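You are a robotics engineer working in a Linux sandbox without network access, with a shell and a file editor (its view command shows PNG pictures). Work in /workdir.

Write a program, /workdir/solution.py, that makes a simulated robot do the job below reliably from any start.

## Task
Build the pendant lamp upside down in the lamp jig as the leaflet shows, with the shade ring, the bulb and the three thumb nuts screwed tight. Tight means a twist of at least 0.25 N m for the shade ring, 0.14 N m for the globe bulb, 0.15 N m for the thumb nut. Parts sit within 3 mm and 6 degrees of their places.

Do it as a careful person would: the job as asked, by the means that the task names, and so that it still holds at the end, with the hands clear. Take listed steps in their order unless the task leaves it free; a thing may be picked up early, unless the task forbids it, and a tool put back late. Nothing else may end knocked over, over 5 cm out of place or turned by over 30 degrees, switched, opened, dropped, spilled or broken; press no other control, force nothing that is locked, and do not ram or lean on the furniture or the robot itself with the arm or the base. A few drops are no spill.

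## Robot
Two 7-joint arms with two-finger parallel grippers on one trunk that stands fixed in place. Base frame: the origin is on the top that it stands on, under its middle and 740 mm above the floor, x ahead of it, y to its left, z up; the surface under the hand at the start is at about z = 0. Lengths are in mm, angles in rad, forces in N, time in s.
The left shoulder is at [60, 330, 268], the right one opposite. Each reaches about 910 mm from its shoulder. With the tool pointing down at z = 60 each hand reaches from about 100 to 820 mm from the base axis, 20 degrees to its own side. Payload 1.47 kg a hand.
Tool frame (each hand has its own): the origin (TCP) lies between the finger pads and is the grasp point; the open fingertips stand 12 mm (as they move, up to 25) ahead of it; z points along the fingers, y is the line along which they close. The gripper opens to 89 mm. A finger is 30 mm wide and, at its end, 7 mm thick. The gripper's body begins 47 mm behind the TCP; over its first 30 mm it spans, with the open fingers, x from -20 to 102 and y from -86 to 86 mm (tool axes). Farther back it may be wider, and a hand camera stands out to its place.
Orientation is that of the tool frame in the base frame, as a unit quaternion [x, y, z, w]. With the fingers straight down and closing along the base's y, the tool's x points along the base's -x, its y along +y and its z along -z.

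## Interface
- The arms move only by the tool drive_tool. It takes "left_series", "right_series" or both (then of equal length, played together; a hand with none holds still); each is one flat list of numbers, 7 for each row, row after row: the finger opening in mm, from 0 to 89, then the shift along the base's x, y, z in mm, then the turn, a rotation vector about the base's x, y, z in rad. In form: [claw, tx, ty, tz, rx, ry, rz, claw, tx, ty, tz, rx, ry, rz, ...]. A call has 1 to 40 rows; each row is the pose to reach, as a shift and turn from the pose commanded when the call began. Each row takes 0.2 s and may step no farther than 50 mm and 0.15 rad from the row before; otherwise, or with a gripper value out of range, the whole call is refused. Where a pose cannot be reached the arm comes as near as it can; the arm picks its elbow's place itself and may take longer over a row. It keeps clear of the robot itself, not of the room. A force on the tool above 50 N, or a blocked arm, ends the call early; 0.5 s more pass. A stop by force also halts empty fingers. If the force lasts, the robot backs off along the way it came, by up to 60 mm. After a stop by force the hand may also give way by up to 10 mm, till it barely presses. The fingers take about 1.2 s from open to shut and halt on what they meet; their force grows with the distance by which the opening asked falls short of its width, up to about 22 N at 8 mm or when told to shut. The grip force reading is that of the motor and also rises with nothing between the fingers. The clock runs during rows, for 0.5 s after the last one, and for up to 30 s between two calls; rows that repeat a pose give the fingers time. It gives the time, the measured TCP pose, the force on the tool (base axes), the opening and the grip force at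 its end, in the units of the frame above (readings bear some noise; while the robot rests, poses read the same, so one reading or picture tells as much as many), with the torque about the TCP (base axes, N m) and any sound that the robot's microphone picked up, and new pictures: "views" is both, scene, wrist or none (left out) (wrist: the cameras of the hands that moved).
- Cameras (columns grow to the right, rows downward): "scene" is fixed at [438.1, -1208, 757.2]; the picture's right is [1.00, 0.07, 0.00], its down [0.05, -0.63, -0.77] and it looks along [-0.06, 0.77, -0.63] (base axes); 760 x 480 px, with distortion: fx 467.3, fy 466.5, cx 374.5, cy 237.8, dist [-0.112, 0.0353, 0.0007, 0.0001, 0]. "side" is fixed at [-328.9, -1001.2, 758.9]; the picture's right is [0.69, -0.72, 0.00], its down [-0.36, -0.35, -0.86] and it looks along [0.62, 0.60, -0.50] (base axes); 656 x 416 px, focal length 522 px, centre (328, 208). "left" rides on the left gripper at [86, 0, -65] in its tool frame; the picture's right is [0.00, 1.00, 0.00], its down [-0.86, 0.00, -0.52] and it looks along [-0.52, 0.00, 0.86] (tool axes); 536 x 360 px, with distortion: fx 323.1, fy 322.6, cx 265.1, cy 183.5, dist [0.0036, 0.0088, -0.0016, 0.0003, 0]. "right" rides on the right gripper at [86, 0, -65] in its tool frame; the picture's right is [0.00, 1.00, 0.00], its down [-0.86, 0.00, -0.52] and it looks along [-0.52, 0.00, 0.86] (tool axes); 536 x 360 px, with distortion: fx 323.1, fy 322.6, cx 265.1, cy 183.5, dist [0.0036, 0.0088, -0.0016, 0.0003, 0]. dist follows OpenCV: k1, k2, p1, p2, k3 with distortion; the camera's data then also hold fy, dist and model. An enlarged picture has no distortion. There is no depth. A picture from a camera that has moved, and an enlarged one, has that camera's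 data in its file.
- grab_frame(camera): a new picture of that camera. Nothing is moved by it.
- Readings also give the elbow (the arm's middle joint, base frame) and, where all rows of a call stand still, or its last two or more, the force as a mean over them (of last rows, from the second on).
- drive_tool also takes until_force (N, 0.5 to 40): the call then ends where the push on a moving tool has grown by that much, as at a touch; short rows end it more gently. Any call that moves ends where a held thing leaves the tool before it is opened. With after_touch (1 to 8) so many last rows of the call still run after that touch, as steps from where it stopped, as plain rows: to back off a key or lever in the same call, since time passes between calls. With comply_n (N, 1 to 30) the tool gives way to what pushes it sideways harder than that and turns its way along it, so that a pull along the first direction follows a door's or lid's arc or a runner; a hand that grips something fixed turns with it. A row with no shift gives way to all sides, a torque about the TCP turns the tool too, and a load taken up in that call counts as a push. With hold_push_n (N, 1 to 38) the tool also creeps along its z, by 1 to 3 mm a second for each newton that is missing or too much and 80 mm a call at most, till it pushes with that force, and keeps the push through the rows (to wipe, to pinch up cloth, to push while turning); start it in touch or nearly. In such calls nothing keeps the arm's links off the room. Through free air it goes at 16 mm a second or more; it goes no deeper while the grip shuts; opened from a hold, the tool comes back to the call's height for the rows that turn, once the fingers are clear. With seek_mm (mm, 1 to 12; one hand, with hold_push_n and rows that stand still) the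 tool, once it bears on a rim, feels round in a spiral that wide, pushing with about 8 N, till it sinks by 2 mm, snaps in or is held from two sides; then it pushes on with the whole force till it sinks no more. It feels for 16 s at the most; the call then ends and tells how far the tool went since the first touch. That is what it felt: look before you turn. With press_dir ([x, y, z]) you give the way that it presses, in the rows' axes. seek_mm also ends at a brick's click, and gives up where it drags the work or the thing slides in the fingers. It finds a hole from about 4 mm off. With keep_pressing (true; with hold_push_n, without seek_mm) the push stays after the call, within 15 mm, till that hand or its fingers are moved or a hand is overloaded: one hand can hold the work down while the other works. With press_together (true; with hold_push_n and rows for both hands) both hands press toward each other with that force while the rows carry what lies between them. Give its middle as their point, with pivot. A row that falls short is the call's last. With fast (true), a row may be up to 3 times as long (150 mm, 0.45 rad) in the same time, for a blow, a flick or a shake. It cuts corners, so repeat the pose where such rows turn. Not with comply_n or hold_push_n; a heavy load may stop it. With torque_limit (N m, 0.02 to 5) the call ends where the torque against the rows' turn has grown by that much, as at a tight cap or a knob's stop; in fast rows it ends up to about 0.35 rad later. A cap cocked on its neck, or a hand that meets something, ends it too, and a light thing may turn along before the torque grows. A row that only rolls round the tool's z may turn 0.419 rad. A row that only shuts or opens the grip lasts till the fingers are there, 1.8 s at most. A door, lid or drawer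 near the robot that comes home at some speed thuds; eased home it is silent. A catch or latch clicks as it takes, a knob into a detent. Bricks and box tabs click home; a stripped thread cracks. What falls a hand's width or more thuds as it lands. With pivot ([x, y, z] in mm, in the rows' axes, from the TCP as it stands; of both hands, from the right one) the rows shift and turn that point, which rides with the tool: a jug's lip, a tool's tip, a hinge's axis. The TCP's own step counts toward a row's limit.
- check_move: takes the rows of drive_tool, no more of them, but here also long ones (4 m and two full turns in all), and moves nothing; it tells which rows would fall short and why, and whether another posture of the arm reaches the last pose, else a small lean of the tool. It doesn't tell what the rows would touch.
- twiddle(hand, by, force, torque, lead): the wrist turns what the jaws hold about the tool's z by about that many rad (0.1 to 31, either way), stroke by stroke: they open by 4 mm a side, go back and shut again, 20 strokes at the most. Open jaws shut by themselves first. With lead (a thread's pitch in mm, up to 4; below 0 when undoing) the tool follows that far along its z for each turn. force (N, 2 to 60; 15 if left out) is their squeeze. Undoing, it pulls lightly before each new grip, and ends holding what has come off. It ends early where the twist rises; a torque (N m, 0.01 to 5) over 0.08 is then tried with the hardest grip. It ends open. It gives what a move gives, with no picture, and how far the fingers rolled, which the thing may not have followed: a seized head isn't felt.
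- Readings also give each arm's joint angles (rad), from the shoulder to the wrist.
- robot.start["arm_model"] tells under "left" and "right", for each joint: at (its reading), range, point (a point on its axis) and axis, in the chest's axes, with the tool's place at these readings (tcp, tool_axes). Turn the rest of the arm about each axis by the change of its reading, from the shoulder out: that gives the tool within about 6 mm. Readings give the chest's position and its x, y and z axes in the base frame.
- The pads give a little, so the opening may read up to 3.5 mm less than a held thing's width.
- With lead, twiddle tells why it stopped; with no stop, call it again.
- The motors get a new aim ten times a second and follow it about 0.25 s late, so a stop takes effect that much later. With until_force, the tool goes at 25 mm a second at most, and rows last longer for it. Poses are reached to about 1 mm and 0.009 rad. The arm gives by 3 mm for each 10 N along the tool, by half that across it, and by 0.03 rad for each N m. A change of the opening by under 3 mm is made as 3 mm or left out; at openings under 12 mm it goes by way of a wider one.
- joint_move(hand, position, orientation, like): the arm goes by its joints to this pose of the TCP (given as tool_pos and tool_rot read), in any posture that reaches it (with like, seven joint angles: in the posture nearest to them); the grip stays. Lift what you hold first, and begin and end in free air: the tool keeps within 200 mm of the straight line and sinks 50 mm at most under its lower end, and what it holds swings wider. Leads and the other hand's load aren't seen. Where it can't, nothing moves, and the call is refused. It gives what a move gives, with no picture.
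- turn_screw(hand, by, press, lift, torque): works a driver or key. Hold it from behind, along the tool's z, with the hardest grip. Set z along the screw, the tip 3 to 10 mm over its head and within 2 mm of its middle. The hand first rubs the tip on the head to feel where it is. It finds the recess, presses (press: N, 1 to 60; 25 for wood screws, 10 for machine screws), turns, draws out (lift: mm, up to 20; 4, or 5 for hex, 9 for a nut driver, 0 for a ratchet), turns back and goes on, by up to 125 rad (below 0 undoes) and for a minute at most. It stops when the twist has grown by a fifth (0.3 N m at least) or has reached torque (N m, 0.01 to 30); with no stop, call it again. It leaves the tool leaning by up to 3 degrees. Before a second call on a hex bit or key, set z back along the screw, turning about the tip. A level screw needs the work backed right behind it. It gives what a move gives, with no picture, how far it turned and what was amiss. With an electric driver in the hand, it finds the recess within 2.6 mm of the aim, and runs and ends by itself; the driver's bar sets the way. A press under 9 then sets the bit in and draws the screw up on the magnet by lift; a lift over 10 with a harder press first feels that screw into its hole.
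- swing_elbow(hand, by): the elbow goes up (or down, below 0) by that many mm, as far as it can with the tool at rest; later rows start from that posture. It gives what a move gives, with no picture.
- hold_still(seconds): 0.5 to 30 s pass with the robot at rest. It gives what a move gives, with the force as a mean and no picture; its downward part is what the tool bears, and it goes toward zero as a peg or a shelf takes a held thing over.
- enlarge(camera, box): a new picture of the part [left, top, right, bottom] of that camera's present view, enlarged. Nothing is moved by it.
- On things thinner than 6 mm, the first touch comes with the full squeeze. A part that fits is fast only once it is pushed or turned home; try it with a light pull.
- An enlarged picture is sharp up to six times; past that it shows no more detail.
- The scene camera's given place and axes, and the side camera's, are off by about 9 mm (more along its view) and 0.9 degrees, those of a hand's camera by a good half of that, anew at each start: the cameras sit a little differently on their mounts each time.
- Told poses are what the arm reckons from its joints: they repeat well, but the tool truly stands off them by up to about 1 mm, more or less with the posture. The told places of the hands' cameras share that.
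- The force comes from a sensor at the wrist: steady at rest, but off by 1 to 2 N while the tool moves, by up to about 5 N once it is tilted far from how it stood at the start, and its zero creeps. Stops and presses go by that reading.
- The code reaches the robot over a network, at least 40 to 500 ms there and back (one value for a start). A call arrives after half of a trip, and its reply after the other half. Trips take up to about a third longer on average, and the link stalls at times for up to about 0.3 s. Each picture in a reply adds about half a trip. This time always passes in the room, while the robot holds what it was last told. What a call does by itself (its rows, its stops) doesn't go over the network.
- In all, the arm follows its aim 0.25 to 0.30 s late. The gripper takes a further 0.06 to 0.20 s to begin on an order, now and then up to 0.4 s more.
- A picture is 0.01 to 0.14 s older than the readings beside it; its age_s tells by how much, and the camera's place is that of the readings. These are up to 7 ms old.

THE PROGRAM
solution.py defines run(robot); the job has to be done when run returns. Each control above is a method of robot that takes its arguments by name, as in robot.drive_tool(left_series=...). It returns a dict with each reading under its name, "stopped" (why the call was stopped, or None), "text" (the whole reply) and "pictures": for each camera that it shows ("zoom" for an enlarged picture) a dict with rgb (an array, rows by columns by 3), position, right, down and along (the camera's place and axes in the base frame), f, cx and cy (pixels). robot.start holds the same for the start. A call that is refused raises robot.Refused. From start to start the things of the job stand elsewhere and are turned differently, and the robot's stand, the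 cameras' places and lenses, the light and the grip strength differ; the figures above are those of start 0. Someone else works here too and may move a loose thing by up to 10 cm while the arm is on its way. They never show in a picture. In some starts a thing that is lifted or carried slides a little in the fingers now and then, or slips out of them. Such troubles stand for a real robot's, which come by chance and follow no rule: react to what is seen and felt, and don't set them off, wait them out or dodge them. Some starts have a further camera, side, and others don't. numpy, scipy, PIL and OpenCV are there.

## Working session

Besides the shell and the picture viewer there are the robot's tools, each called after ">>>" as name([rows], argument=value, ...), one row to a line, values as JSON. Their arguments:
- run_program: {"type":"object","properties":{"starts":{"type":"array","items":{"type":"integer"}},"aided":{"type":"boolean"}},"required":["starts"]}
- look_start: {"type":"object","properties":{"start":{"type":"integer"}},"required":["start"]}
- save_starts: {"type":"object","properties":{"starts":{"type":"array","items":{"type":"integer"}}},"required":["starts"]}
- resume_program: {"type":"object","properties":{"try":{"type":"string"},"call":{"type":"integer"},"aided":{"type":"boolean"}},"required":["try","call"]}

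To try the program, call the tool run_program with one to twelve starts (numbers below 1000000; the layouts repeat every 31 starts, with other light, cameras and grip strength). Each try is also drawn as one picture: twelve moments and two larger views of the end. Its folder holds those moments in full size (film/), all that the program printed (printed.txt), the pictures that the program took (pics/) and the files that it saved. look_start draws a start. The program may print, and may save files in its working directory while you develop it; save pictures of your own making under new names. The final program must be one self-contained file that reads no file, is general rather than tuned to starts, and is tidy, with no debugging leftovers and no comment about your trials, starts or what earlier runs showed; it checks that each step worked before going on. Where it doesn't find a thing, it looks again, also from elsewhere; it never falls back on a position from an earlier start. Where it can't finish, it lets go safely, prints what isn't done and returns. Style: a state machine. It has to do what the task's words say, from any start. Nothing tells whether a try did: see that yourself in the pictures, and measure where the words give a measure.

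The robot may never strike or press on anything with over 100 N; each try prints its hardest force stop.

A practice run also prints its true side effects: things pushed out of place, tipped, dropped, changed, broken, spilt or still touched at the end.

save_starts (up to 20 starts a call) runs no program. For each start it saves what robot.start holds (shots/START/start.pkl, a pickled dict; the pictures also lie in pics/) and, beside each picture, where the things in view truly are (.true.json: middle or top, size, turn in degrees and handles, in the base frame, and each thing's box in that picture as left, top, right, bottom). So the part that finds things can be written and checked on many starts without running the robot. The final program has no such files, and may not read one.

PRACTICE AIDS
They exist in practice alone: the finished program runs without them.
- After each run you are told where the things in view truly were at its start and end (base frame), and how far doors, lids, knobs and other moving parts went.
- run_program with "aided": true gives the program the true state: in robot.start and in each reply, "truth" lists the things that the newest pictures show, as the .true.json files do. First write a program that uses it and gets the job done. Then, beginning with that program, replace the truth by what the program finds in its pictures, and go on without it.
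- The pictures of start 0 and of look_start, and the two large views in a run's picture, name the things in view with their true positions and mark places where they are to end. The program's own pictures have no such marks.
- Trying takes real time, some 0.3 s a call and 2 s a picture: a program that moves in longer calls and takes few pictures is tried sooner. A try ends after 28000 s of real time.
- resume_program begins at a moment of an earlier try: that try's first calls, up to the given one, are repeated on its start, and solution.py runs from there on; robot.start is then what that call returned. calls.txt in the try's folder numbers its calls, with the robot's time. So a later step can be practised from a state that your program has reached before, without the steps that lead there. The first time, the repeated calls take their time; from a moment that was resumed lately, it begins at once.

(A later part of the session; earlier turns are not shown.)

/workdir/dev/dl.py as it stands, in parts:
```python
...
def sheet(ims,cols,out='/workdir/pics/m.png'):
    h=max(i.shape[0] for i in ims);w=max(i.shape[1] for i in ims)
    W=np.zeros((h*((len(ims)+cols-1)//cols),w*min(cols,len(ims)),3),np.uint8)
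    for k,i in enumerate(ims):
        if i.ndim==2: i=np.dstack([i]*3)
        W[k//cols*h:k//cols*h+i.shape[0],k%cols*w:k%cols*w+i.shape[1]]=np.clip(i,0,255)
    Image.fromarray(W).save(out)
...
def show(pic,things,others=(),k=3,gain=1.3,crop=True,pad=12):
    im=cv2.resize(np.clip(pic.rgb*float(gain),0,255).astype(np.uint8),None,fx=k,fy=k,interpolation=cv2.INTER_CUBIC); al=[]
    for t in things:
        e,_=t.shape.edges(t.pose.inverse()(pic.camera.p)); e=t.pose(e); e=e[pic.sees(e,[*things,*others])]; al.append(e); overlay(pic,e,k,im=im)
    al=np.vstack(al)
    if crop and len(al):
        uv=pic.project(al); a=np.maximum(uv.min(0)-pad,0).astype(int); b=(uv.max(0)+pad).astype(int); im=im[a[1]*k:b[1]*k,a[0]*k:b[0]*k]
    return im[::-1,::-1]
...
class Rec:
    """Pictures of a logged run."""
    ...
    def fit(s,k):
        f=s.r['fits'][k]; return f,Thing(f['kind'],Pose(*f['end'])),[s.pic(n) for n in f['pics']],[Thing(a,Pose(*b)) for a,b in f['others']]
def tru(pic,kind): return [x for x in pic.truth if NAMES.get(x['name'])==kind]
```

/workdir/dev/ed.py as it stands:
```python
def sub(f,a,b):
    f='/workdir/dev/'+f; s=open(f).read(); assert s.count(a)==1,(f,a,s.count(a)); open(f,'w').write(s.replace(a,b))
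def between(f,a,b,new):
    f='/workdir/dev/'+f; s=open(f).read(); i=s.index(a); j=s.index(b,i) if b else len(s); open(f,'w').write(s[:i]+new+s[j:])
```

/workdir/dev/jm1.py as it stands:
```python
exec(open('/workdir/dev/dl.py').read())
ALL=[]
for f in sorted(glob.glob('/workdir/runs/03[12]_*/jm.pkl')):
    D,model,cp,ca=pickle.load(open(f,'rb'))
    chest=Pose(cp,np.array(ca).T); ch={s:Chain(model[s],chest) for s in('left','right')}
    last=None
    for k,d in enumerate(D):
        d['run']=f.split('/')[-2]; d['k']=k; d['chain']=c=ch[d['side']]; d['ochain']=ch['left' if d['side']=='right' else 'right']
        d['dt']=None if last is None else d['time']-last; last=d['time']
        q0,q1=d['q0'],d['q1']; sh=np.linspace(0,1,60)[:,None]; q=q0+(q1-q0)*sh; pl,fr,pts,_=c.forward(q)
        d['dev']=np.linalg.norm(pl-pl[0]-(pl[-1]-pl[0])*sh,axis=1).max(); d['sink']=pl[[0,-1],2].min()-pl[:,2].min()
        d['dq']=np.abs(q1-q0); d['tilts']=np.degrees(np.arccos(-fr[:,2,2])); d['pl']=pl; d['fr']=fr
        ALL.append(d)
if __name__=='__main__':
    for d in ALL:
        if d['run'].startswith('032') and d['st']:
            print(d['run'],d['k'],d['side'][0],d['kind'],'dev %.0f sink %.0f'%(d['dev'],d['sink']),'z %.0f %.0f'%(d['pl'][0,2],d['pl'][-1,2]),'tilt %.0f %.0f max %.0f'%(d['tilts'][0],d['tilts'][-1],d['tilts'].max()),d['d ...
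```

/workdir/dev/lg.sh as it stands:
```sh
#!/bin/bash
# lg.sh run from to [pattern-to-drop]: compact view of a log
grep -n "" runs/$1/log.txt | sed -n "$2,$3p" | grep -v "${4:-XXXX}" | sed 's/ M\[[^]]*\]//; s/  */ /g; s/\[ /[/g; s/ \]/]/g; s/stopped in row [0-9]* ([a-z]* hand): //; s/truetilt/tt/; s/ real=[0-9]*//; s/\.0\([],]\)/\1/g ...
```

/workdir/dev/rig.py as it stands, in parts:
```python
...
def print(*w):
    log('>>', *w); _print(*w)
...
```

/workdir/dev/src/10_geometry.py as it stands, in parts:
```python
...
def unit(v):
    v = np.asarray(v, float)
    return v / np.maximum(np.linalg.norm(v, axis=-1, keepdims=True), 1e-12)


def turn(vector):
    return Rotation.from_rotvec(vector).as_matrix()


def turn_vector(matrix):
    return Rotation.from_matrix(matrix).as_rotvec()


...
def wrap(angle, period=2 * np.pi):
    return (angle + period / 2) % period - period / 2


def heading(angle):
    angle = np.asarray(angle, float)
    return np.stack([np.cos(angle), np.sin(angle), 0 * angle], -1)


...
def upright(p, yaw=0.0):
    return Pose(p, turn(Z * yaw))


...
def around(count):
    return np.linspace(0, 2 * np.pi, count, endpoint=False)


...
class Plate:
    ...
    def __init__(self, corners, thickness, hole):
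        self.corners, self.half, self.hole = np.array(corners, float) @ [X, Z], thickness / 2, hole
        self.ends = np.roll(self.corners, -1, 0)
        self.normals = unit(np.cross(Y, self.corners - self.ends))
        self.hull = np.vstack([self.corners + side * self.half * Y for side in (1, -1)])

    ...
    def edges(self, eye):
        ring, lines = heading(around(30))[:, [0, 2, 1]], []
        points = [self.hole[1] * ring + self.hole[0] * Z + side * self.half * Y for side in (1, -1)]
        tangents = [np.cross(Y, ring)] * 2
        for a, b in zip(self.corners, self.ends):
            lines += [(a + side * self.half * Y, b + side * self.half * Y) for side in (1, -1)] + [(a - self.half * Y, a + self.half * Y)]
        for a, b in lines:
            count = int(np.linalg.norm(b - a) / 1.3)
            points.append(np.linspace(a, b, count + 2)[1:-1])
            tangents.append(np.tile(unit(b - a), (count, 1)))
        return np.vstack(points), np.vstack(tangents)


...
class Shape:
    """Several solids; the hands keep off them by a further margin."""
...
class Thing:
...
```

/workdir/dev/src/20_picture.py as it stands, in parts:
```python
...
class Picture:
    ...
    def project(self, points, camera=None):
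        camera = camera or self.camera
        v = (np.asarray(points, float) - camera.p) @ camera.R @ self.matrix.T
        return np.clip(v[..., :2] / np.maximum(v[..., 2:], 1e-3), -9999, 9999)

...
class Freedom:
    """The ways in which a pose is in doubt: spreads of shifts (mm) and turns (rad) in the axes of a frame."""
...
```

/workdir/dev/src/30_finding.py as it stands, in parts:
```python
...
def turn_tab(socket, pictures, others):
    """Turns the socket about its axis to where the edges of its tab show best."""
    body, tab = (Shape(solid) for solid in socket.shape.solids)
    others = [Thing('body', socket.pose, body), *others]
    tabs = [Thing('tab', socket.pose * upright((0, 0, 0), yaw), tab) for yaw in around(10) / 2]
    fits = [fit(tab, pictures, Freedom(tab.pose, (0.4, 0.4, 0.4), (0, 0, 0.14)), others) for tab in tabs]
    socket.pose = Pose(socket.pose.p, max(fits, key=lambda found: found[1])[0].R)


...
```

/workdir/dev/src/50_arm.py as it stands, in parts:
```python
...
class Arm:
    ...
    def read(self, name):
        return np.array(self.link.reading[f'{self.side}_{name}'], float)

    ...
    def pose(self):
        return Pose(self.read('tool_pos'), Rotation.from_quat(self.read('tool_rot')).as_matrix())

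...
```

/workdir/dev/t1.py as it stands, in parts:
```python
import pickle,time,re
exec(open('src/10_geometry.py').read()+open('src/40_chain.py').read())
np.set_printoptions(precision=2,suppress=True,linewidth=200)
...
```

```bash
cd /workdir/dev; cat > jm5.py <<'EOF'
__name__='x'
exec(open('/workdir/dev/jm1.py').read())
L=[d for d in ALL if d['run'].startswith('032') and d['holds'] and 'left the tool' not in (d['st'] or '')]
def ang(a,b): return np.degrees(np.arccos(np.clip((unit(a)*unit(b)).sum(-1),-1,1)))
F={}
for d in L:
    fr=d['fr']; s=np.linspace(0,1,len(fr))[:,None]; ref=turn(turn_vector(fr[-1]@fr[0].T)*s)@fr[0]
    f={}
    f['up_slerp']=ang(fr[:,2,:],ref[:,2,:]).max()
    f['z_slerp']=ang(fr[:,:,2],ref[:,:,2]).max()
    f['rot_slerp']=np.degrees(np.linalg.norm(turn_vector(fr@ref.transpose(0,2,1)),axis=1)).max()
    f['up_lerp']=ang(fr[:,2,:],fr[0,2,:]*(1-s)+fr[-1,2,:]*s).max()
    f['z_lerp']=ang(fr[:,:,2],fr[0,:,2]*(1-s)+fr[-1,:,2]*s).max()
    f['z_min']=np.minimum(ang(fr[:,:,2],fr[0,:,2]),ang(fr[:,:,2],fr[-1,:,2])).max()
    f['z_nearslerp']=ang(fr[:,None,:,2],ref[None,:,:,2]).min(1).max()
    f['up_nearslerp']=ang(fr[:,None,2,:],ref[None,:,2,:]).min(1).max()
    f['up_min']=np.minimum(ang(fr[:,2,:],fr[0,2,:]),ang(fr[:,2,:],fr[-1,2,:])).max()
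    f['rotlen']=np.degrees(np.linalg.norm(turn_vector(fr[1:]@fr[:-1].transpose(0,2,1)),axis=1)).sum()
    f['dq7']=d['dq'][6]
    for k in f: F.setdefault(k,[]).append(f[k])
y=np.array([bool(d['st']) for d in L]); print(len(y),y.sum())
for k,v in F.items():
    v=np.array(v); auc=(v[y][:,None]>v[~y][None]).mean(); print(k,'auc %.3f'%auc,'bad lowest',np.sort(v[y])[:8].round(0),'good pct',np.percentile(v[~y],[50,75,90,95,99,100]).round(0))
EOF
python3 jm5.py 2>/dev/null
```

```text
352 58
up_slerp auc 0.927 bad lowest [15. 17. 21. 27. 28. 28. 28. 31.] good pct [10. 25. 50. 63. 75. 78.]
z_slerp auc 0.774 bad lowest [0. 4. 5. 5. 5. 6. 7. 8.] good pct [ 8. 16. 26. 31. 62. 78.]
rot_slerp auc 0.808 bad lowest [19. 21. 21. 28. 29. 30. 31. 33.] good pct [ 12.  45. 178. 179. 180. 180.]
up_lerp auc 0.937 bad lowest [16. 22. 23. 27. 31. 34. 34. 42.] good pct [12. 25. 47. 59. 70. 75.]
z_lerp auc 0.732 bad lowest [0. 1. 2. 3. 4. 4. 4. 5.] good pct [ 7. 13. 20. 24. 43. 63.]
z_min auc 0.825 bad lowest [ 0. 11. 17. 18. 18. 19. 19. 20.] good pct [19. 29. 35. 42. 52. 70.]
z_nearslerp auc 0.773 bad lowest [0. 4. 4. 4. 5. 5. 6. 7.] good pct [ 7. 15. 23. 30. 46. 64.]
up_nearslerp auc 0.930 bad lowest [ 9. 14. 17. 20. 25. 25. 26. 28.] good pct [ 9. 19. 40. 51. 63. 70.]
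up_min auc 0.912 bad lowest [14. 17. 24. 29. 33. 34. 35. 35.] good pct [19. 31. 45. 55. 65. 71.]
rotlen auc 0.815 bad lowest [ 69.  86.  89.  91.  97. 111. 117. 133.] good pct [100. 183. 257. 303. 346. 372.]
dq7 auc 0.820 bad lowest [0. 0. 0. 0. 0. 2. 2. 3.] good pct [1. 3. 4. 5. 5. 6.]
```

```bash
cd /workdir
for s in 0 2 4 5 8 9 10 13 15 17 19 26; do echo "== $s"; grep -n ">>" runs/030_start$s/log.txt | cut -c1-90 | awk '{k=$0; sub(/^[0-9]+:/,"",k); if (k==p) c++; else {if(c) print "   x" c+1; c=0; print}; p=k} END{if(c) print "   x" c+1}'; done
```

```text
== 0
121:>> INSERT: the socket does not go on
   x3
334:>> ALIGN: the right hand finds no way
472:>> INSERT: the socket does not go on
573:>> GRIP: the fingers have missed the collar
890:>> ALIGN: the left hand finds no way
915:>> ALIGN: stopped in row 5 (left hand): the held thing left the tool; the commanded po
917:>> Not done: bulb, guard, nut, nut, nut.
== 2
199:>> ALIGN: the shade has slid in the grip
203:>> SET_ASIDE: the left hand finds no way
   x7
240:>> Not done: shade, washer, ring, bulb, guard, nut, nut, nut.
== 4
187:>> INSERT: the collar has slid in the grip
194:>> ALIGN: the collar has slid in the grip
273:>> GRIP: the fingers do not get to the ring
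563:>> ALIGN: the bulb does not show in the grip
   x2
746:>> The guard stands too high.
   x21
1506:>> Not done: guard, nut, nut, nut.
== 5
278:>> INSERT: the washer has slid in the grip
286:>> ALIGN: the washer has slid in the grip
446:>> ALIGN: the right hand finds no way
450:>> SET_ASIDE: the right hand finds no way
   x5
482:>> Not done: bulb, guard, nut, nut, nut.
== 8
74:>> GRIP: stopped in row 6 (left hand): the held thing left the tool; the commanded pose
78:>> Looking for the sleeve.
101:>> GRIP: the fingers have missed the sleeve
562:>> The guard stands too high.
603:>> Not done: nut, nut, nut.
== 9
96:>> GRIP: the fingers have missed the sleeve
580:>> The guard stands too high.
   x5
817:>> INSERT: the guard does not go on
   x3
987:>> SET_ASIDE: the right hand finds no way
   x4
1009:>> Not done: guard, nut, nut, nut.
== 10
306:>> ALIGN: the ring does not show in the grip
   x8
529:>> Not done: ring, bulb, guard, nut, nut, nut.
== 13
38:>> ALIGN: the socket does not show in the grip
427:>> ALIGN: the bulb does not show in the grip
436:>> SET_ASIDE: the bulb does not get down to the table
   x6
487:>> Not done: bulb, guard, nut, nut, nut.
== 15
140:>> INSERT: the socket does not go on
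362:>> INSERT: the washer has slid in the grip
367:>> ALIGN: the right hand finds no way
450:>> INSERT: the ring has slid in the grip
457:>> ALIGN: the ring has slid in the grip
570:>> ALIGN: the bulb does not show in the grip
598:>> ALIGN: the right hand finds no way
   x2
649:>> Not done: bulb, guard, nut, nut, nut.
== 17
76:>> GRIP: the fingers have missed the sleeve
356:>> INSERT: the ring has slid in the grip
363:>> ALIGN: the ring has slid in the grip
567:>> The guard stands too high.
   x6
837:>> INSERT: the guard does not go on
865:>> The guard stands too high.
877:>> GRIP: stopped in row 5 (right hand): the held thing left the tool; the commanded po
880:>> Looking for the guard.
979:>> Not done: guard, nut, nut, nut.
== 19
35:>> GRIP: the fingers do not get to the socket
   x2
197:>> GRIP: the fingers have missed the sleeve
279:>> INSERT: the collar has slid in the grip
287:>> ALIGN: the collar has slid in the grip
695:>> The guard stands too high.
   x19
1357:>> Not done: guard, nut, nut, nut.
== 26
72:>> GRIP: the fingers have missed the sleeve
400:>> GRIP: the fingers do not get to the bulb
   x2
486:>> ALIGN: the left hand finds no way
519:>> ALIGN: the bulb does not show in the grip
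654:>> The guard stands too high.
   x24
1484:>> Not done: guard, nut, nut, nut.
```

```bash
cd /workdir; W=200 dev/lg.sh 030_start0 22 75; echo ...; W=200 dev/lg.sh 030_start15 60 200 "drive \|driveF"
```

```text
22: #36 45.5 joint l p[359.8,58.4,329.6] F[0.2,0.5,0] g88.8 
23: have [('leaflet', 709, -188), ('shade', 530, 262), ('guard', 589, -637), ('block', 485, -310), ('jig', 405, -129), ('bulb', 309, -189), ('sleeve', 493, -91), ('collar', 132, -181), ('ring', 241, 9
24:PLAN t=45.5 
25:APPROACH t=45.5 right socket spot=None
26: #38 77.2 joint l p[459.1,351.7,370.1] F[-0.4,0.8,0.3] g88.8 
27: #39 79.0 drive r p[276.1,-666.7,369.7] F[0.3,-0.6,-0.3] g55.9 
28: #40 82.3 joint r p[437.6,-441.5,138.8] F[0.2,-0.9,-0.4] g55.9 
29: sight@41 150 [(0.53, 419), (0.65, 120), (0.29, 119)] moved [-0.1 0.2 0.4] socket [387.2 -406.5 -0.] tilt 0.0 ERR [0.2 0.5 -0.] yawerr 9 tt 0 
30:GRIP t=82.3 
31: #42 83.8 drive r p[431.6,-436.4,132.9] F[0.1,-0.9,-0.5] g55.9 
32: #43 87.0 driveF r p[406.1,-419,96.4] F[0.1,-0.6,-0.2] g55.9 
33: #44 88.8 driveF r p[393,-411.3,80.1] F[0.5,-0.5,-0.6] g55.9 
34: #45 90.4 drive r p[392.9,-411.4,80] F[0.6,-0.6,-0.1] g37.7 
35: #46 92.2 drive r p[393,-411.4,119.8] F[0.2,-0.5,-1.8] g37.7 
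36:ALIGN t=92.2 
37: fit0@47 (0.53, 323) 0.53 moved [-0.5 0.9 0.1] socket [386.1 -406.1 39.8] tilt 0.3 ERR [-0.8 0.6 -0.2] yawerr 1 tt 0 
38: #48 95.7 joint r p[405.5,-121.3,178.3] F[-0.1,-0.8,-1.7] g37.7 
39: fit1@49 (0.54, 328) 0.51 moved [-0.1 -0.1 0.] socket [407. -129.8 98.3] tilt 1.5 ERR [0.6 -1.8 0.3] yawerr 6 tt 0 
40: seat0@49 (0.7, 79) moved [-0.2 -0.2 0.8] jig [405.1 -129.7 0.1] tilt 0.0 yaw 90.2
41: #50 97.2 drive r p[405.3,-121,147.9] F[-0.1,-1.1,-1.5] g37.7 
42: fit2@51 (0.55, 332) 0.55 moved [-0. -0. 0.] socket [405.6 -129.6 67.9] tilt 0.4 ERR [0.2 -0.5 -0.1] yawerr 6 tt 1 
43: seat1@51 (0.63, 202) moved [-0. 0.3 0.3] jig [405. -129.4 0.3] tilt 0.0 yaw 90.1
44:INSERT t=97.2 
45: #52 98.6 drive r p[405.2,-120.7,129.3] F[-0.4,-1.2,-2.3] g37.7 
46: #53 101.2 driveF r p[405,-120.9,125.1] F[0.2,-1.2,0.1] g37.7 TOUCH
47: fit3@54 (0.5, 337) 0.5 moved [-0. 0. -0.] socket [404.3 -129. 45.1] tilt 0.4 ERR [0.6 -1.3 0.1] yawerr 6 tt 2 
48: lower 41.0 [0. 0. 0.] 0.0 height 44.8 SHORT
49: #55 102.7 drive r p[405,-121,128.9] F[0,-1.1,-1.8] g37.7 
50: #56 103.5 drive r p[405,-121,129.8] F[0,-1,-1.6] g37.7 
51: #57 104.3 drive r p[404.3,-120.8,129] F[0.1,-0.9,-1.5] g37.7 
52: #58 105.2 drive r p[405.3,-120.9,130] F[0.1,-1,-2] g37.7 
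53: #59 108.4 driveF r p[405,-120.8,122.4] F[2.3,-0.9,0.5] g37.7 
54: fit4@60 (0.53, 292) 0.53 moved [-0. -0. 0.] socket [406.5 -129.4 42.5] tilt 0.7 ERR [0.8 -1.3 0.5] yawerr 7 tt 1 
55: lower 41.0 [0. 0. 0.] 0.07 height 42.3 ok
56: #61 110.0 driveF r p[404.8,-121,121.9] F[2.5,-1.6,-1.5] g37.7 TOUCH
57: fit5@62 (0.55, 296) 0.56 moved [0.1 -1.9 -1.] socket [406.7 -131.5 40.9] tilt 1.0 ERR [0.8 -2.4 -1.1] yawerr 6 tt 1 
58: lower 12 [0. 0. 0.] 0.07 height 40.8 SHORT
59: #63 111.5 drive r p[403.6,-121.6,130.1] F[0,-1,-1.6] g37.7 
60: #64 112.5 drive r p[406.7,-118.5,131.1] F[-0.4,-0.7,-1.6] g37.7 
61: #65 113.3 drive r p[406.1,-119.5,129.6] F[0,-1,-1.2] g37.7 
62: #66 114.1 drive r p[406.3,-118.7,130.4] F[0.4,-1.3,-1.3] g37.7 
63: #67 117.3 driveF r p[406,-118.8,125.3] F[0.1,-1.1,0.4] g37.7 TOUCH
64: #68 118.9 driveF r p[406.1,-118.8,125.3] F[-0.2,-1.2,0.4] g37.7 TOUCH
65: fit6@69 (0.53, 314) 0.49 moved [-0. -0. 0.] socket [404.7 -129.4 44.3] tilt 0.3 ERR [-0.2 -3.2 -0.7] yawerr 5 tt 2 
66: lower 41.0 [0. 0. 0.] -0.07 height 44.0 SHORT
67: #70 120.2 drive r p[406,-118.7,129.8] F[0.1,-0.8,-1.7] g37.7 
68: #71 121.1 drive r p[405.3,-117.9,130.5] F[-0.4,-1.3,-1.4] g37.7 
69: #72 124.2 driveF r p[406.1,-118.3,124.2] F[0.7,-1.6,-0.1] g37.7 TOUCH
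70: #73 125.5 driveF r p[405.7,-118,124.4] F[2.1,-3.3,1.9] g37.7 
71: fit7@74 (0.56, 309) 0.56 moved [-0.1 0.2 0.] socket [405.8 -129.2 43.3] tilt 1.0 ERR [0.5 -3.4 -0.7] yawerr 6 tt 2 
72: lower 41.0 [-0. 1.2 0.] 0 height 43.2 SHORT
73: #75 127.0 drive r p[405,-117.6,128.4] F[-0.2,-0.9,-1.6] g37.7 
74: #76 127.9 drive r p[405.6,-120.7,130] F[-0.3,-0.7,-2] g37.7 
75: #77 128.7 drive r p[405.4,-120.3,131.2] F[-0.1,-1,-1.8] g37.7 
...
60: #66 152.3 joint l p[405,-121,269] F[0,0.6,-1.4] g37.6 
62: fit1@68 (0.45, 313) 0.46 moved [0.3 0.4 0.2] socket [403.5 -130.3 99.1] tilt 1.2 ERR [-0.6 0.4 1.1] yawerr 21 tt 1 
63: seat0@68 (0.67, 58) moved [0.3 -0.5 1.] jig [404.8 -130.3 -0.] tilt 0.0 yaw 90.2
65: fit2@70 (0.43, 315) 0.43 moved [-0. 0.8 0.4] socket [404.6 -128.8 68.] tilt 0.6 ERR [-0.1 1.8 1.] yawerr 21 tt 2 
66: seat1@70 (0.65, 168) moved [0.1 -0.1 -0.] jig [404.9 -130.4 -0.] tilt 0.0 yaw 90.2
67:INSERT t=155.6 
73: fit3@76 (0.46, 312) 0.46 moved [-0.3 0.5 0.3] socket [405.1 -130.1 46.1] tilt 0.1 ERR [0. 1.8 1.1] yawerr 21 tt 2 
74: lower 41.0 [0. 0. 0.] 0.0 height 46.1 SHORT
81: fit4@83 (0.46, 315) 0.46 moved [-0. 0.6 0.3] socket [404.4 -129.1 46.1] tilt 0.3 ERR [-0.4 2.8 1.1] yawerr 20 tt 2 
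82: lower 41.0 [0. 0. 0.] 0.07 height 46.2 SHORT
89: fit5@90 (0.47, 312) 0.47 moved [0.1 -1.2 -0.4] socket [405.6 -131.9 45.9] tilt 0.1 ERR [-0.5 1.2 0.9] yawerr 21 tt 2 
90: lower 41.0 [0. 0. 0.] -0.07 height 46.0 SHORT
97: fit6@97 (0.47, 311) 0.47 moved [-0.2 0.2 0.] socket [405.4 -128.8 45.9] tilt 0.1 ERR [-0.7 2.1 0.9] yawerr 21 tt 2 
98: lower 41.0 [0. 1.2 0.] 0 height 45.9 SHORT
105: fit7@104 (0.47, 315) 0.47 moved [-0.1 0.3 0.1] socket [405.2 -131.1 46.] tilt 0.4 ERR [-0.9 2.6 1.] yawerr 21 tt 2 
106: lower 41.0 [-0. -1.2 0.] 0 height 46.1 SHORT
113: fit8@111 (0.44, 315) 0.45 moved [0. 0.2 0.1] socket [403.8 -129.5 46.4] tilt 0.3 ERR [-0.1 2.8 1.4] yawerr 21 tt 2 
114: lower 41.0 [-1. 0.6 0.] 0 height 46.5 SHORT
121: fit9@118 (0.46, 314) 0.46 moved [-0. -0.3 -0.2] socket [405.2 -131. 45.9] tilt 0.5 ERR [-0.7 2.6 0.9] yawerr 21 tt 2 
122: lower 41.0 [1. -0.6 0.] 0 height 46.0 SHORT
129: fit10@125 (0.45, 316) 0.46 moved [0.2 -0.4 -0.1] socket [403.9 -131.6 46.1] tilt 0.1 ERR [0. 1.3 1.1] yawerr 21 tt 2 
130: lower 41.0 [-1.1 -0.6 0.] 0 height 46.1 SHORT
137: fit11@132 (0.46, 315) 0.46 moved [0.1 -0.3 -0.1] socket [406.1 -130.7 45.9] tilt 0.4 ERR [0. 1.6 0.9] yawerr 21 tt 2 
138: lower 41.0 [1.1 0.6 0.] 0 height 46.0 SHORT
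140:>> INSERT: the socket does not go on
141:RECOVER t=236.7 
144:ALIGN t=238.9 
145: fit12@136 (0.43, 317) 0.43 moved [0. 0.2 0.1] socket [406. -130.9 69.4] tilt 0.4 ERR [-0.1 1.4 0.4] yawerr 21 tt 2 
146: #137 241.6 joint l p[401.7,-123.6,180] F[0.3,0.7,-1.4] g37.6 
147: fit13@138 (0.51, 324) 0.51 moved [0.3 -1.4 -0.7] socket [406.1 -131.5 99.9] tilt 1.2 ERR [0.2 -0.1 0.9] yawerr 1 tt 2 
148: seat2@138 (0.68, 49) moved [-0.1 0.7 0.1] jig [404.8 -129.7 0.1] tilt 0.0 yaw 90.2
150: fit14@140 (0.5, 319) 0.5 moved [0. 0.1 0.] socket [405.3 -128.8 66.6] tilt 0.0 ERR [0.3 0.2 0.6] yawerr 1 tt 1 
151: seat3@140 (0.67, 149) moved [0.3 -0.1 -0.1] jig [405.1 -129.8 -0.] tilt 0.0 yaw 90.1
152:INSERT t=243.5 
156: fit15@144 (0.56, 274) 0.56 moved [0. -0.2 -0.1] socket [405. -129.8 41.2] tilt 0.0 ERR [0.1 0.2 0.2] yawerr 1 tt 1 
157: lower 41.0 [0. 0. 0.] 0.0 height 41.2 ok
161: fit16@148 (0.54, 159) 0.54 moved [-0. -0.2 -0.] socket [405.3 -130.3 15.5] tilt 0.3 ERR [0.3 -0. 0.5] yawerr -1 tt 1 
162: lower 12 [0. 0. 0.] 0.0 height 15.6 ok
165: height socket 15.6
166:CHECK t=260.9 
167: #151 263.8 joint l p[405.4,-129.4,207.3] F[0.1,0.3,-0.1] g48.0 
168: seat4@152 (0.57, 102) moved [0.1 -0.1 -0.1] jig [405.2 -129.8 -0.1] tilt 0.0 yaw 90.1
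169: fit17@152 (0.62, 331) 0.62 moved [0.7 0.4 0.5] socket [405.9 -129.4 15.9] tilt 0.1 ERR [0.8 0.6 0.9] yawerr -1 tt 0 
170: height socket 16.1
171:PLAN t=263.8 
172:APPROACH t=263.8 left sleeve spot=None
174: #154 273.4 joint l p[315.6,-147,127.8] F[0.3,0.5,0.2] g71.9 
176: sight@156 150 [(0.55, 381)] moved [-0. 0.5 0.2] sleeve [315.6 -146.2 0.2] tilt 0.0 ERR [0.6 -0.2 0.2] tt 0 
177:GRIP t=274.4 
183:ALIGN t=284.9 
185: #163 287.6 joint l p[405.6,-129.2,207] F[-0.1,0.7,-0.8] g53.9 
186: fit18@164 (0.56, 351) 0.56 moved [0.4 -0. -1.3] sleeve [406.3 -129.1 171.7] tilt 0.5 ERR [1.1 -0.2 -1.3] tt 0 
187: seat5@164 (0.61, 302) moved [-0.5 0.4 0.4] socket [404.7 -129.4 15.3] tilt 0.0 ERR [-0.3 0.6 0.3] yawerr -1 tt 0 yaw -90.7
189: fit19@166 (0.54, 348) 0.54 moved [-0.1 -0. 0.1] sleeve [404.7 -130.1 139.5] tilt 0.2 ERR [0.6 0. -0.5] tt 0 
190: seat6@166 (0.62, 421) moved [-0.5 0.2 0.5] socket [404.7 -129.6 15.4] tilt 0.0 ERR [-0.3 0.4 0.4] yawerr -1 tt 0 yaw -90.7
191:INSERT t=289.6 
196: fit20@171 (0.51, 351) 0.51 moved [0.1 0. -0.1] sleeve [405. -129.2 113.6] tilt 0.2 ERR [0.9 -0.2 -0.4] tt 0 
197: lower 98.0 [0. 0. 0.] 0 height 98.3 ok
```

```bash
cd /workdir/dev; cat > v1.py <<'EOF'
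exec(open('/workdir/dev/dl.py').read())
ims=[]
for s,ks in ((0,(0,1,2)),(15,(0,1,2)),(15,(12,13,14))):
    R=Rec(f'030_start{s}')
    for k in ks:
        f,t,pics,o=R.fit(k); p=pics[-1]
        c=p.project(t.pose((0,0,14))).astype(int); x0,y0=c[0]-45,max(c[1]-35,0)
        raw=cv2.resize(np.clip(p.rgb*1.5,0,255).astype(np.uint8),None,fx=5,fy=5,interpolation=cv2.INTER_CUBIC)
        ov=show(p,[t],k=5,gain=1.5,crop=False)[::-1,::-1]
        im=np.vstack([a[y0*5:(y0+60)*5,x0*5:(x0+90)*5] for a in (raw,ov)]).copy()
        cv2.putText(im,f'{s} fit{k}',(5,20),0,0.7,(255,0,0),2); ims.append(im)
sheet([cv2.resize(i,None,fx=0.7,fy=0.7) for i in ims],5)
EOF
python3 v1.py
```

```text
(no output)
```

View /workdir/pics/m.png

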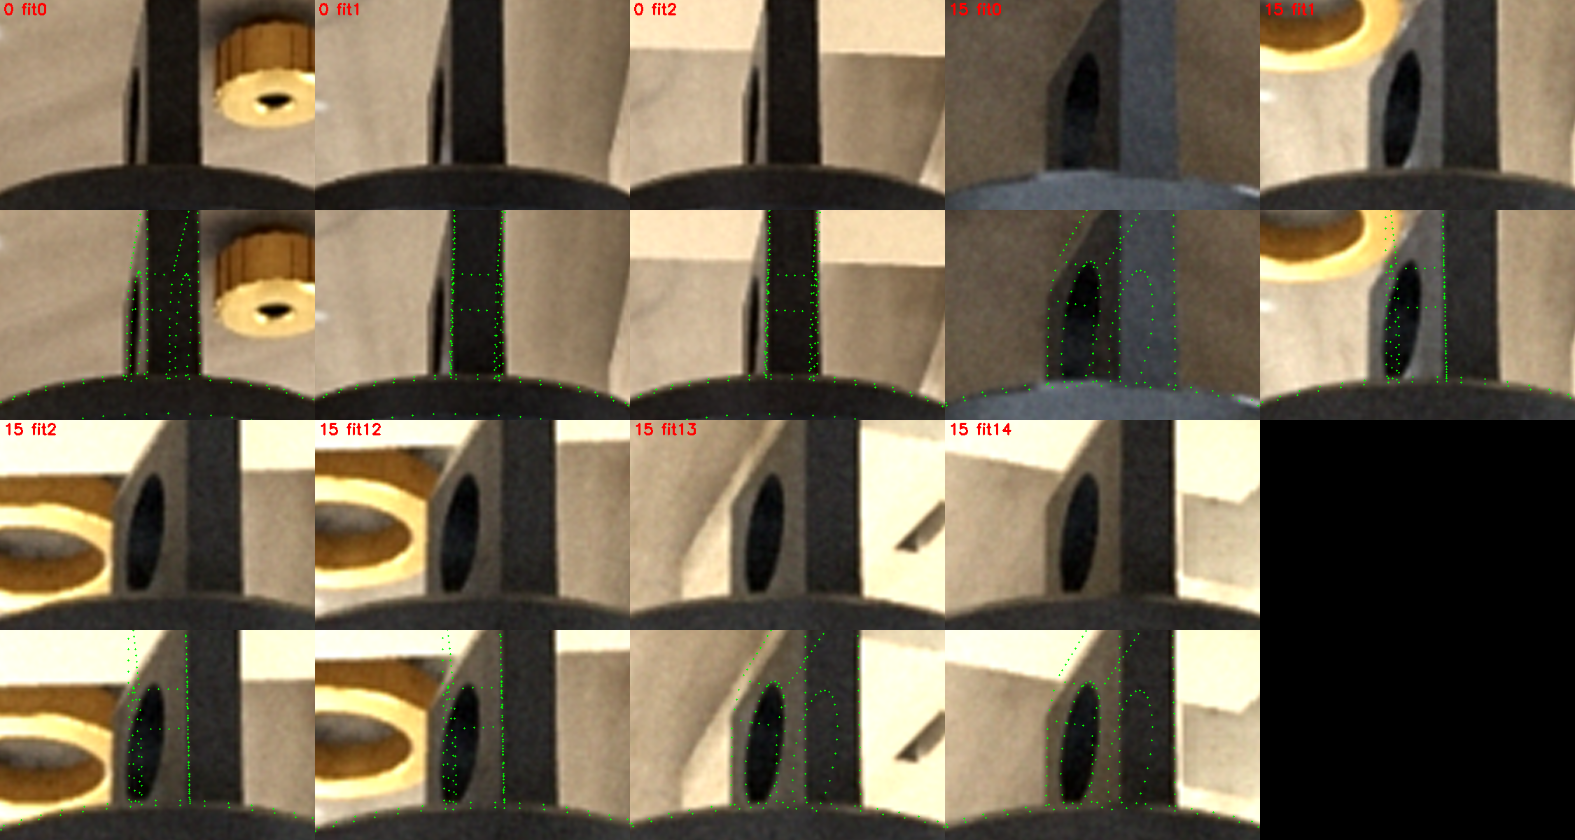

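```bash
cd /workdir/dev; cat > /tmp/e.py <<'EOF'
exec(open('/workdir/dev/ed.py').read())
sub('src/10_geometry.py',"self.normals = unit(np.cross(Y, self.corners - self.ends))","self.normals = unit(np.cross(Y, self.ends - self.corners))")
s=open('src/10_geometry.py').read()
a=s.index("        ring, lines = heading(around(30))[:, [0, 2, 1]], []"); b=s.index("        for a, b in lines:")
s=s[:a]+'''        ring, lines = heading(around(30))[:, [0, 2, 1]], []
        faces = [side for side in (1, -1) if side * eye[1] - self.half > 0.04 * np.linalg.norm(eye)]
        points = [self.hole[1] * ring + self.hole[0] * Z + side * self.half * Y for side in faces]
        tangents = [np.cross(Y, ring)] * len(faces)
        for a, b, normal in zip(self.corners, self.ends, self.normals):
            facing = normal @ (eye - a) > 0
            lines += [(a + side * self.half * Y, b + side * self.half * Y) for side in (1, -1) if facing or side in faces]
            lines += [(end - self.half * Y, end + self.half * Y) for end in (a, b) if facing]
'''+s[b:]
open('src/10_geometry.py','w').write(s)
EOF
python3 /tmp/e.py; cat > v2.py <<'EOF'
exec(open('/workdir/dev/dl.py').read())
# tab yaw test on all pictures with a near-upright socket before it is in the slot
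def cands(socket,pictures,others,n=10):
    body, tab = (Shape(solid) for solid in socket.shape.solids)
    others = [Thing('body', socket.pose, body), *others]
    tabs = [Thing('tab', socket.pose * upright((0, 0, 0), yaw), tab) for yaw in around(n) / 2]
    return [fit(tab, pictures, Freedom(tab.pose, (0.4, 0.4, 0.4), (0, 0, 0.14)), others) for tab in tabs]
out=[]
for s in (0,2,4,5,8,9,10,13,15,17,19,26):
    R=Rec(f'030_start{s}'); c=0
    for k,f in enumerate(R.r['fits']):
        if f['kind']!='socket' or f['state']!='align': continue
        f,t,pics,o=R.fit(k); x=tru(pics[-1],'socket')
        if not x or x[0]['tilt']>20: continue
        c+=1
        if c>4: break
        C=cands(t,pics,o); e=np.array([wrap(np.degrees(p.yaw)-x[0]['yaw'],180) for p,_,_ in C]); q=np.array([c[1] for c in C]); n=np.array([c[2] for c in C])
        print(s,k,[ (b,round(e[np.argmax((q-b)*n)],0)) for b in (0.1,0.2,0.3)],'mean',e[q.argmax()].round(0),'|',' '.join(f'{e[i]:.0f}:{q[i]:.2f}x{n[i]}' for i in np.argsort(-(q-0.2)*n)[:5]))
EOF
python3 v2.py | sed 's/np.float64//g'
```

```text
0 0 [(0.1, (0.0)), (0.2, (0.0)), (0.3, (0.0))] mean 2.0 | 0:0.59x101 0:0.59x101 0:0.55x105 2:0.71x52 3:0.71x52
0 1 [(0.1, (5.0)), (0.2, (5.0)), (0.3, (5.0))] mean 5.0 | 5:0.71x52 6:0.71x52 7:0.70x52 7:0.69x52 -14:0.34x98
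0 2 [(0.1, (6.0)), (0.2, (6.0)), (0.3, (6.0))] mean 6.0 | 6:0.72x52 6:0.71x52 6:0.71x52 7:0.71x52 5:0.70x52
0 15 [(0.1, (5.0)), (0.2, (5.0)), (0.3, (5.0))] mean 5.0 | 5:0.73x50 6:0.73x50 4:0.73x50 7:0.72x50 4:0.71x51
2 0 [(0.1, (-0.0)), (0.2, (-0.0)), (0.3, (-0.0))] mean -0.0 | -0:0.63x111 -0:0.62x112 -1:0.62x112 -0:0.62x112 37:0.38x100
2 1 [(0.1, (-0.0)), (0.2, (-0.0)), (0.3, (-0.0))] mean -0.0 | -0:0.60x111 0:0.60x111 -0:0.60x111 38:0.34x99 75:0.30x100
2 2 [(0.1, (0.0)), (0.2, (0.0)), (0.3, (0.0))] mean 0.0 | 0:0.64x111 0:0.63x112 0:0.63x112 -0:0.64x111 37:0.34x100
4 0 [(0.1, (1.0)), (0.2, (1.0)), (0.3, (1.0))] mean 0.0 | 1:0.81x99 0:0.81x98 1:0.81x98 2:0.80x98 -0:0.81x80
4 1 [(0.1, (2.0)), (0.2, (0.0)), (0.3, (0.0))] mean 0.0 | 0:0.76x98 2:0.75x99 2:0.75x99 1:0.75x98 6:0.64x81
4 2 [(0.1, (2.0)), (0.2, (2.0)), (0.3, (2.0))] mean 2.0 | 2:0.79x99 1:0.78x98 0:0.78x98 1:0.77x99 1:0.76x81
5 0 [(0.1, (-0.0)), (0.2, (-0.0)), (0.3, (-0.0))] mean -0.0 | -0:0.54x104 -0:0.53x104 -0:0.53x104 26:0.30x96 27:0.30x96
5 1 [(0.1, (-0.0)), (0.2, (-0.0)), (0.3, (-0.0))] mean -0.0 | -0:0.50x104 -0:0.50x104 -0:0.50x104 29:0.31x95 29:0.31x95
5 2 [(0.1, (-1.0)), (0.2, (-1.0)), (0.3, (-1.0))] mean -1.0 | -1:0.56x104 -1:0.56x104 -1:0.56x104 25:0.30x95 -26:0.32x52
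8 0 [(0.1, (0.0)), (0.2, (0.0)), (0.3, (-0.0))] mean -0.0 | 0:0.65x97 -0:0.66x96 0:0.65x96 -0:0.64x97 9:0.44x79
8 1 [(0.1, (-1.0)), (0.2, (-1.0)), (0.3, (-1.0))] mean -1.0 | -1:0.68x97 -1:0.67x97 -1:0.67x97 -1:0.67x97 -15:0.38x97
8 2 [(0.1, (0.0)), (0.2, (0.0)), (0.3, (0.0))] mean 0.0 | 0:0.63x97 -0:0.63x97 0:0.63x97 -0:0.63x97 -13:0.40x97
9 1 [(0.1, (-5.0)), (0.2, (-5.0)), (0.3, (-5.0))] mean -0.0 | -5:0.78x114 -5:0.78x114 8:0.76x114 -0:0.79x90 2:0.79x90
9 2 [(0.1, (-5.0)), (0.2, (-5.0)), (0.3, (-5.0))] mean -3.0 | -5:0.78x114 -6:0.78x114 9:0.75x114 -3:0.80x90 3:0.79x90
10 1 [(0.1, (0.0)), (0.2, (0.0)), (0.3, (0.0))] mean 0.0 | 0:0.81x107 0:0.80x108 1:0.79x109 2:0.80x108 -12:0.69x108
10 2 [(0.1, (1.0)), (0.2, (-0.0)), (0.3, (-0.0))] mean -0.0 | -0:0.80x108 1:0.79x109 1:0.79x109 -12:0.71x108 -1:0.79x86
13 2 [(0.1, (-2.0)), (0.2, (-2.0)), (0.3, (-2.0))] mean -2.0 | -2:0.76x98 -2:0.77x96 -1:0.77x80 -1:0.76x79 1:0.74x80
13 3 [(0.1, (-1.0)), (0.2, (-1.0)), (0.3, (-1.0))] mean -1.0 | -1:0.76x96 -1:0.76x80 -1:0.76x79 -1:0.76x79 1:0.74x80
15 1 [(0.1, (0.0)), (0.2, (0.0)), (0.3, (0.0))] mean 0.0 | 0:0.59x103 0:0.59x102 22:0.42x52 21:0.42x52 -28:0.32x96
15 2 [(0.1, (1.0)), (0.2, (1.0)), (0.3, (1.0))] mean 1.0 | 1:0.58x103 1:0.58x103 -23:0.35x105 -28:0.32x98 22:0.34x52
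15 12 [(0.1, (1.0)), (0.2, (1.0)), (0.3, (1.0))] mean 1.0 | 1:0.59x104 -5:0.51x106 -31:0.34x99 -32:0.33x99 22:0.36x52
15 13 [(0.1, (1.0)), (0.2, (1.0)), (0.3, (1.0))] mean 1.0 | 1:0.62x106 1:0.62x106 1:0.62x105 22:0.49x101 -24:0.34x105
17 0 [(0.1, (0.0)), (0.2, (0.0)), (0.3, (0.0))] mean 0.0 | 0:0.65x93 0:0.65x92 0:0.65x93 -35:0.46x95 -72:0.38x94
17 1 [(0.1, (0.0)), (0.2, (0.0)), (0.3, (0.0))] mean 0.0 | 0:0.66x92 0:0.65x93 0:0.64x93 -36:0.44x96 -71:0.39x95
17 2 [(0.1, (0.0)), (0.2, (0.0)), (0.3, (0.0))] mean 0.0 | 0:0.67x92 0:0.66x93 0:0.66x92 1:0.65x93 -26:0.33x95
19 1 [(0.1, (-0.0)), (0.2, (-0.0)), (0.3, (-0.0))] mean -0.0 | -0:0.73x99 0:0.73x99 1:0.72x99 0:0.72x99 -27:0.50x99
19 2 [(0.1, (0.0)), (0.2, (0.0)), (0.3, (0.0))] mean 0.0 | 0:0.74x99 1:0.74x99 -0:0.74x99 0:0.74x99 -1:0.74x99
26 0 [(0.1, (1.0)), (0.2, (1.0)), (0.3, (1.0))] mean 1.0 | 1:0.65x92 1:0.65x92 1:0.64x92 -82:0.29x94 -82:0.29x94
26 1 [(0.1, (1.0)), (0.2, (1.0)), (0.3, (1.0))] mean 1.0 | 1:0.58x92 1:0.58x92 1:0.57x92 1:0.57x92 -28:0.31x95
26 2 [(0.1, (-0.0)), (0.2, (-0.0)), (0.3, (-0.0))] mean -0.0 | -0:0.60x92 -0:0.59x92 -0:0.59x92 -30:0.29x78 -82:0.26x94
```

```bash
cd /workdir; cat > /tmp/e.py <<'EOF'
import os; os.chdir('/workdir/dev'); exec(open('/workdir/dev/ed.py').read())
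sub('src/30_finding.py',"max(fits, key=lambda found: found[1])[0].R","max(fits, key=lambda found: (found[1] - 0.2) * found[2])[0].R")
EOF
python3 /tmp/e.py; W=180 dev/lg.sh 030_start4 168 225; echo; W=180 dev/lg.sh 030_start5 260 290
```

```text
168: fit18@144 (0.54, 266) 0.54 moved [0. 0.2 -0.1] collar [403.8 268.3 116.8] tilt 0.7 ERR [1.8 -4.6 -0.2] tt 1 
169: lower 98.0 [-0. -1.2 -0.] 0 height 101.6 SHORT
170: #145 293.6 drive r p[401.2,266,149] F[-0.2,0.5,-1] g58.0 
171: #146 294.7 drive r p[401.6,268.2,149] F[-0.1,0.5,-0.9] g58.0 
172: #147 298.3 driveF r p[402.2,268.8,144.8] F[-0.7,0,0.7] g58.0 TOUCH
173: #148 300.5 driveF r p[402.4,268.5,144.8] F[-0.3,0.6,0.9] g58.0 TOUCH
174: fit19@149 (0.51, 262) 0.51 moved [-0. 0.2 -0.1] collar [404.8 271. 117.] tilt 1.3 ERR [1.8 -3.9 0.] tt 2 
175: lower 98.0 [0. 1.2 0.] 0 height 102.0 SHORT
176: #150 302.4 drive r p[402.3,268.6,148.6] F[-0.3,0.7,-0.8] g58.0 
177: #151 303.5 drive r p[403,266,148.8] F[-0.3,0.5,-0.9] g58.0 
178: #152 304.7 drive r p[402.9,265.9,148.8] F[-0.2,0.3,-0.5] g58.0 
179: #153 308.0 driveF r p[403.1,266.6,144.1] F[0.3,1.8,2.6] g58.0 
180: fit20@154 (0.49, 259) 0.46 moved [0.1 0.2 -0.2] collar [405.6 269.2 116.4] tilt 2.1 ERR [1.6 -4.5 0.4] tt 2 
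181: lower 98.0 [1. -0.6 -0.] 0 height 101.6 SHORT
182: #155 310.0 drive r p[402.5,265.7,145.9] F[-0.2,0.6,-0.8] g58.0 
183: #156 311.1 drive r p[400.7,266.2,149.2] F[-0.2,0.6,-0.6] g58.0 
184: #157 314.8 driveF r p[401.4,266.7,144.2] F[-0.4,0.3,0.6] g58.0 TOUCH
185: #158 316.9 driveF r p[401.6,266.4,144.1] F[-0.6,1,1.1] g58.0 TOUCH
186: fit21@159 (0.5, 224) 0.49 moved [1.5 0.6 -2.6] collar [405.5 269. 114.4] tilt 5.6 ERR [3.6 -5.4 -2.6] tt 1 
187:>> INSERT: the collar has slid in the grip
188:RECOVER t=316.9 
189: #160 319.0 drive r p[400.5,267,150.2] F[-0.2,0.7,-0.7] g58.0 
190: #161 320.3 drive r p[400.8,266.4,171.6] F[-0.3,0.6,-0.6] g58.0 
191:ALIGN t=320.3 
192: #162 322.3 joint r p[402,263.4,202] F[-0.2,0.4,-0.9] g58.0 
193: fit22@163 (0.53, 225) 0.48 moved [0.5 -0.9 -0.1] collar [405. 268.7 172.6] tilt 0.2 ERR [5. -4.2 -2.4] tt 5 
194:>> ALIGN: the collar has slid in the grip
195:RECOVER t=322.3 
196: #164 324.4 drive r p[401.9,263.3,221.9] F[0,0.5,-0.8] g58.0 
197:SET_ASIDE t=324.4 
198: #165 326.6 joint r p[301.7,77.6,82.9] F[0.1,0.7,-0.9] g58.0 
199: #166 328.5 drive r p[301.6,77.9,61.1] F[-0.1,0.4,-0.8] g58.0 
200: #167 332.8 driveF r p[301.3,78.7,42.7] F[0,0.7,-0.7] g58.0 
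201: #168 336.5 driveF r p[302,77.9,28] F[0,0.4,0.6] g58.0 TOUCH
202: #169 337.9 driveF r p[301.9,77.2,28.1] F[-0.2,0.4,0.4] g58.0 TOUCH
203: #170 339.7 drive r p[301.9,77.2,28] F[-0.1,0.6,-0.1] g69.9 
204: #171 341.4 drive r p[329,48.4,97.6] F[0.1,0.6,-0.2] g69.9 
205: sight@172 100 [(0.54, 369)] moved [1.1 0.5 0.5] collar [301.1 80.1 0.5] tilt 0.0 ERR [4.1 -1.9 0.5] tt 0 
206:PLAN t=341.4 
207:APPROACH t=341.4 left collar spot=None
208: #173 347.9 drive r p[328.5,48,276.7] F[-0.4,0.3,-0.2] g69.9 
209: #174 351.7 joint r p[276.5,-666,369.6] F[0.1,0.9,-0.1] g69.9 
210: #175 353.4 drive l p[276,666.5,370.1] F[0.3,-0.1,0] g76.0 
211: #176 356.6 joint l p[301.1,80.1,102.9] F[0.3,-0.2,-0.1] g76.0 
212: sight@177 150 [(0.61, 372)] moved [-3.9 1.8 -0.8] collar [297.3 81.9 -0.3] tilt 0.0 ERR [0.3 -0.1 -0.3] tt 0 
213:GRIP t=356.6 
214: #178 358.4 drive l p[297.7,81.8,92] F[0.2,-0.1,0.2] g76.0 
215: #179 361.9 driveF l p[297.2,82.3,43.7] F[0.2,0,0.2] g76.0 
216: #180 364.1 driveF l p[297.5,82.1,22.2] F[0.3,0.1,0.1] g76.0 
217: #181 366.0 drive l p[297.2,81.9,22.4] F[0,0,0.6] g56.3 
218: #182 368.1 drive l p[297,82,62.1] F[0.3,0,-0.7] g56.3 
219:ALIGN t=368.1 
220: #183 370.9 joint l p[404.6,269.5,195.5] F[0.4,-0.2,-0.6] g56.3 
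221: fit23@184 (0.64, 321) 0.64 moved [0. 0.1 0.3] collar [404.7 269.8 173.1] tilt 0.4 ERR [0.7 0.7 0.1] tt 0 
222: seat8@184 (0.58, 166) moved [1.5 0.5 0.7] socket [405.8 269.9 16.] tilt 0.0 ERR [0.8 0.9 1.] yawerr 0 tt 0 yaw -90.8
223: #185 373.9 drive l p[405.8,269.7,162.3] F[0.4,-0.1,-0.5] g56.3 
224: fit24@186 (0.62, 321) 0.62 moved [-0. 0. -0.] collar [405.7 269.9 139.9] tilt 0.2 ERR [-0.2 0.9 -0.1] tt 0 
225: seat9@186 (0.46, 222) moved [1. -0.4 1.] socket [405.3 269. 16.4] tilt 0.0 ERR [0.3 -0. 1.4] yawerr 0 tt 0 yaw -90.8

260: #206 456.1 drive l p[300.1,112.2,211.1] F[0,0.1,-0.6] g56.0 
261: #207 458.5 joint l p[406.4,-132,223.5] F[-0.2,0.4,-0.5] g56.0 
262: #208 459.9 drive l p[406,-131,193] F[0,0.2,-0.5] g56.0 
263: fit21@209 (0.57, 351) 0.57 moved [-0.8 0.5 -0.8] washer [404.6 -130.1 170.2] tilt 0.7 ERR [-0.3 -0.2 -1.] tt 0 
264: seat10@209 (0.47, 150) moved [1.7 0.1 0.] socket [405.8 -131.1 15.3] tilt 0.0 ERR [-0.2 -1.1 0.3] yawerr 1 tt 0 yaw 90.7
265: #210 462.5 drive l p[407.4,-131.9,161.9] F[-0.1,0.2,-0.2] g56.0 
266: fit22@211 (0.61, 349) 0.61 moved [-0. -0. 0.2] washer [406.4 -131.3 139.3] tilt 0.6 ERR [0.4 -0.3 -0.9] tt 1 
267: seat11@211 (0.4, 217) moved [2.2 0. 0.8] socket [406.3 -131.2 16.] tilt 0.0 ERR [0.3 -1.2 1.] yawerr 1 tt 0 yaw 90.7
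268:INSERT t=462.5 
269: #212 464.9 drive l p[407.6,-132.5,145.3] F[0,0.1,-0.1] g56.0 
270: #213 466.1 drive l p[406.3,-131.2,143.9] F[-0.1,0.1,-0.5] g56.0 
271: #214 467.3 drive l p[408,-131.2,144.7] F[0.1,0.3,-0.3] g56.0 
272: #215 470.8 driveF l p[408.2,-132.5,136.4] F[-0.7,0.4,0.8] g56.0 
273: fit23@216 (0.58, 353) 0.58 moved [0.5 -0.2 -0.4] washer [406.7 -131.6 113.6] tilt 5.1 ERR [-0.2 -0.7 -0.6] tt 5 
274: lower 98.0 [0. 0. 0.] 0 height 98.9 ok
275: #217 474.3 driveF l p[406.5,-131.8,130.3] F[-0.4,0.2,0.2] g56.0 TOUCH
276: #218 475.9 driveF l p[406.4,-131.7,130.3] F[-0.4,0.4,0.3] g56.0 TOUCH
277: fit24@219 (0.48, 289) 0.67 moved [2.2 -1.5 -0.5] washer [405.4 -131.2 107.9] tilt 20.8 ERR [-0. -0.5 -0.4] tt 20 
278:>> INSERT: the washer has slid in the grip
279:RECOVER t=475.9 
280: #220 478.5 drive l p[406.9,-131.6,144.5] F[-0.1,0.2,-0.5] g56.0 
281: #221 480.0 drive l p[407.5,-132.3,165] F[0,0.2,-0.7] g56.0 
282:ALIGN t=480.0 
283: #222 481.4 drive l p[407.2,-131.6,179.9] F[-0.2,0.3,-0.4] g56.0 
284: #223 483.1 joint l p[400,-127.7,194.3] F[-0.1,0.3,-0.6] g56.0 
285: fit25@224 (0.7, 362) 0.71 moved [0. 0.2 -0.5] washer [405.9 -131. 172.4] tilt 1.0 ERR [-0.1 0. -0.8] tt 1 
286:>> ALIGN: the washer has slid in the grip
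287:RECOVER t=483.1 
288: #225 485.6 drive l p[400.1,-128.1,214.6] F[-0.1,0.2,-0.4] g56.0 
289:SET_ASIDE t=485.6 
290: #226 487.0 drive l p[399.8,-127.2,229.6] F[-0.1,0.1,-0.2] g56.0 
```

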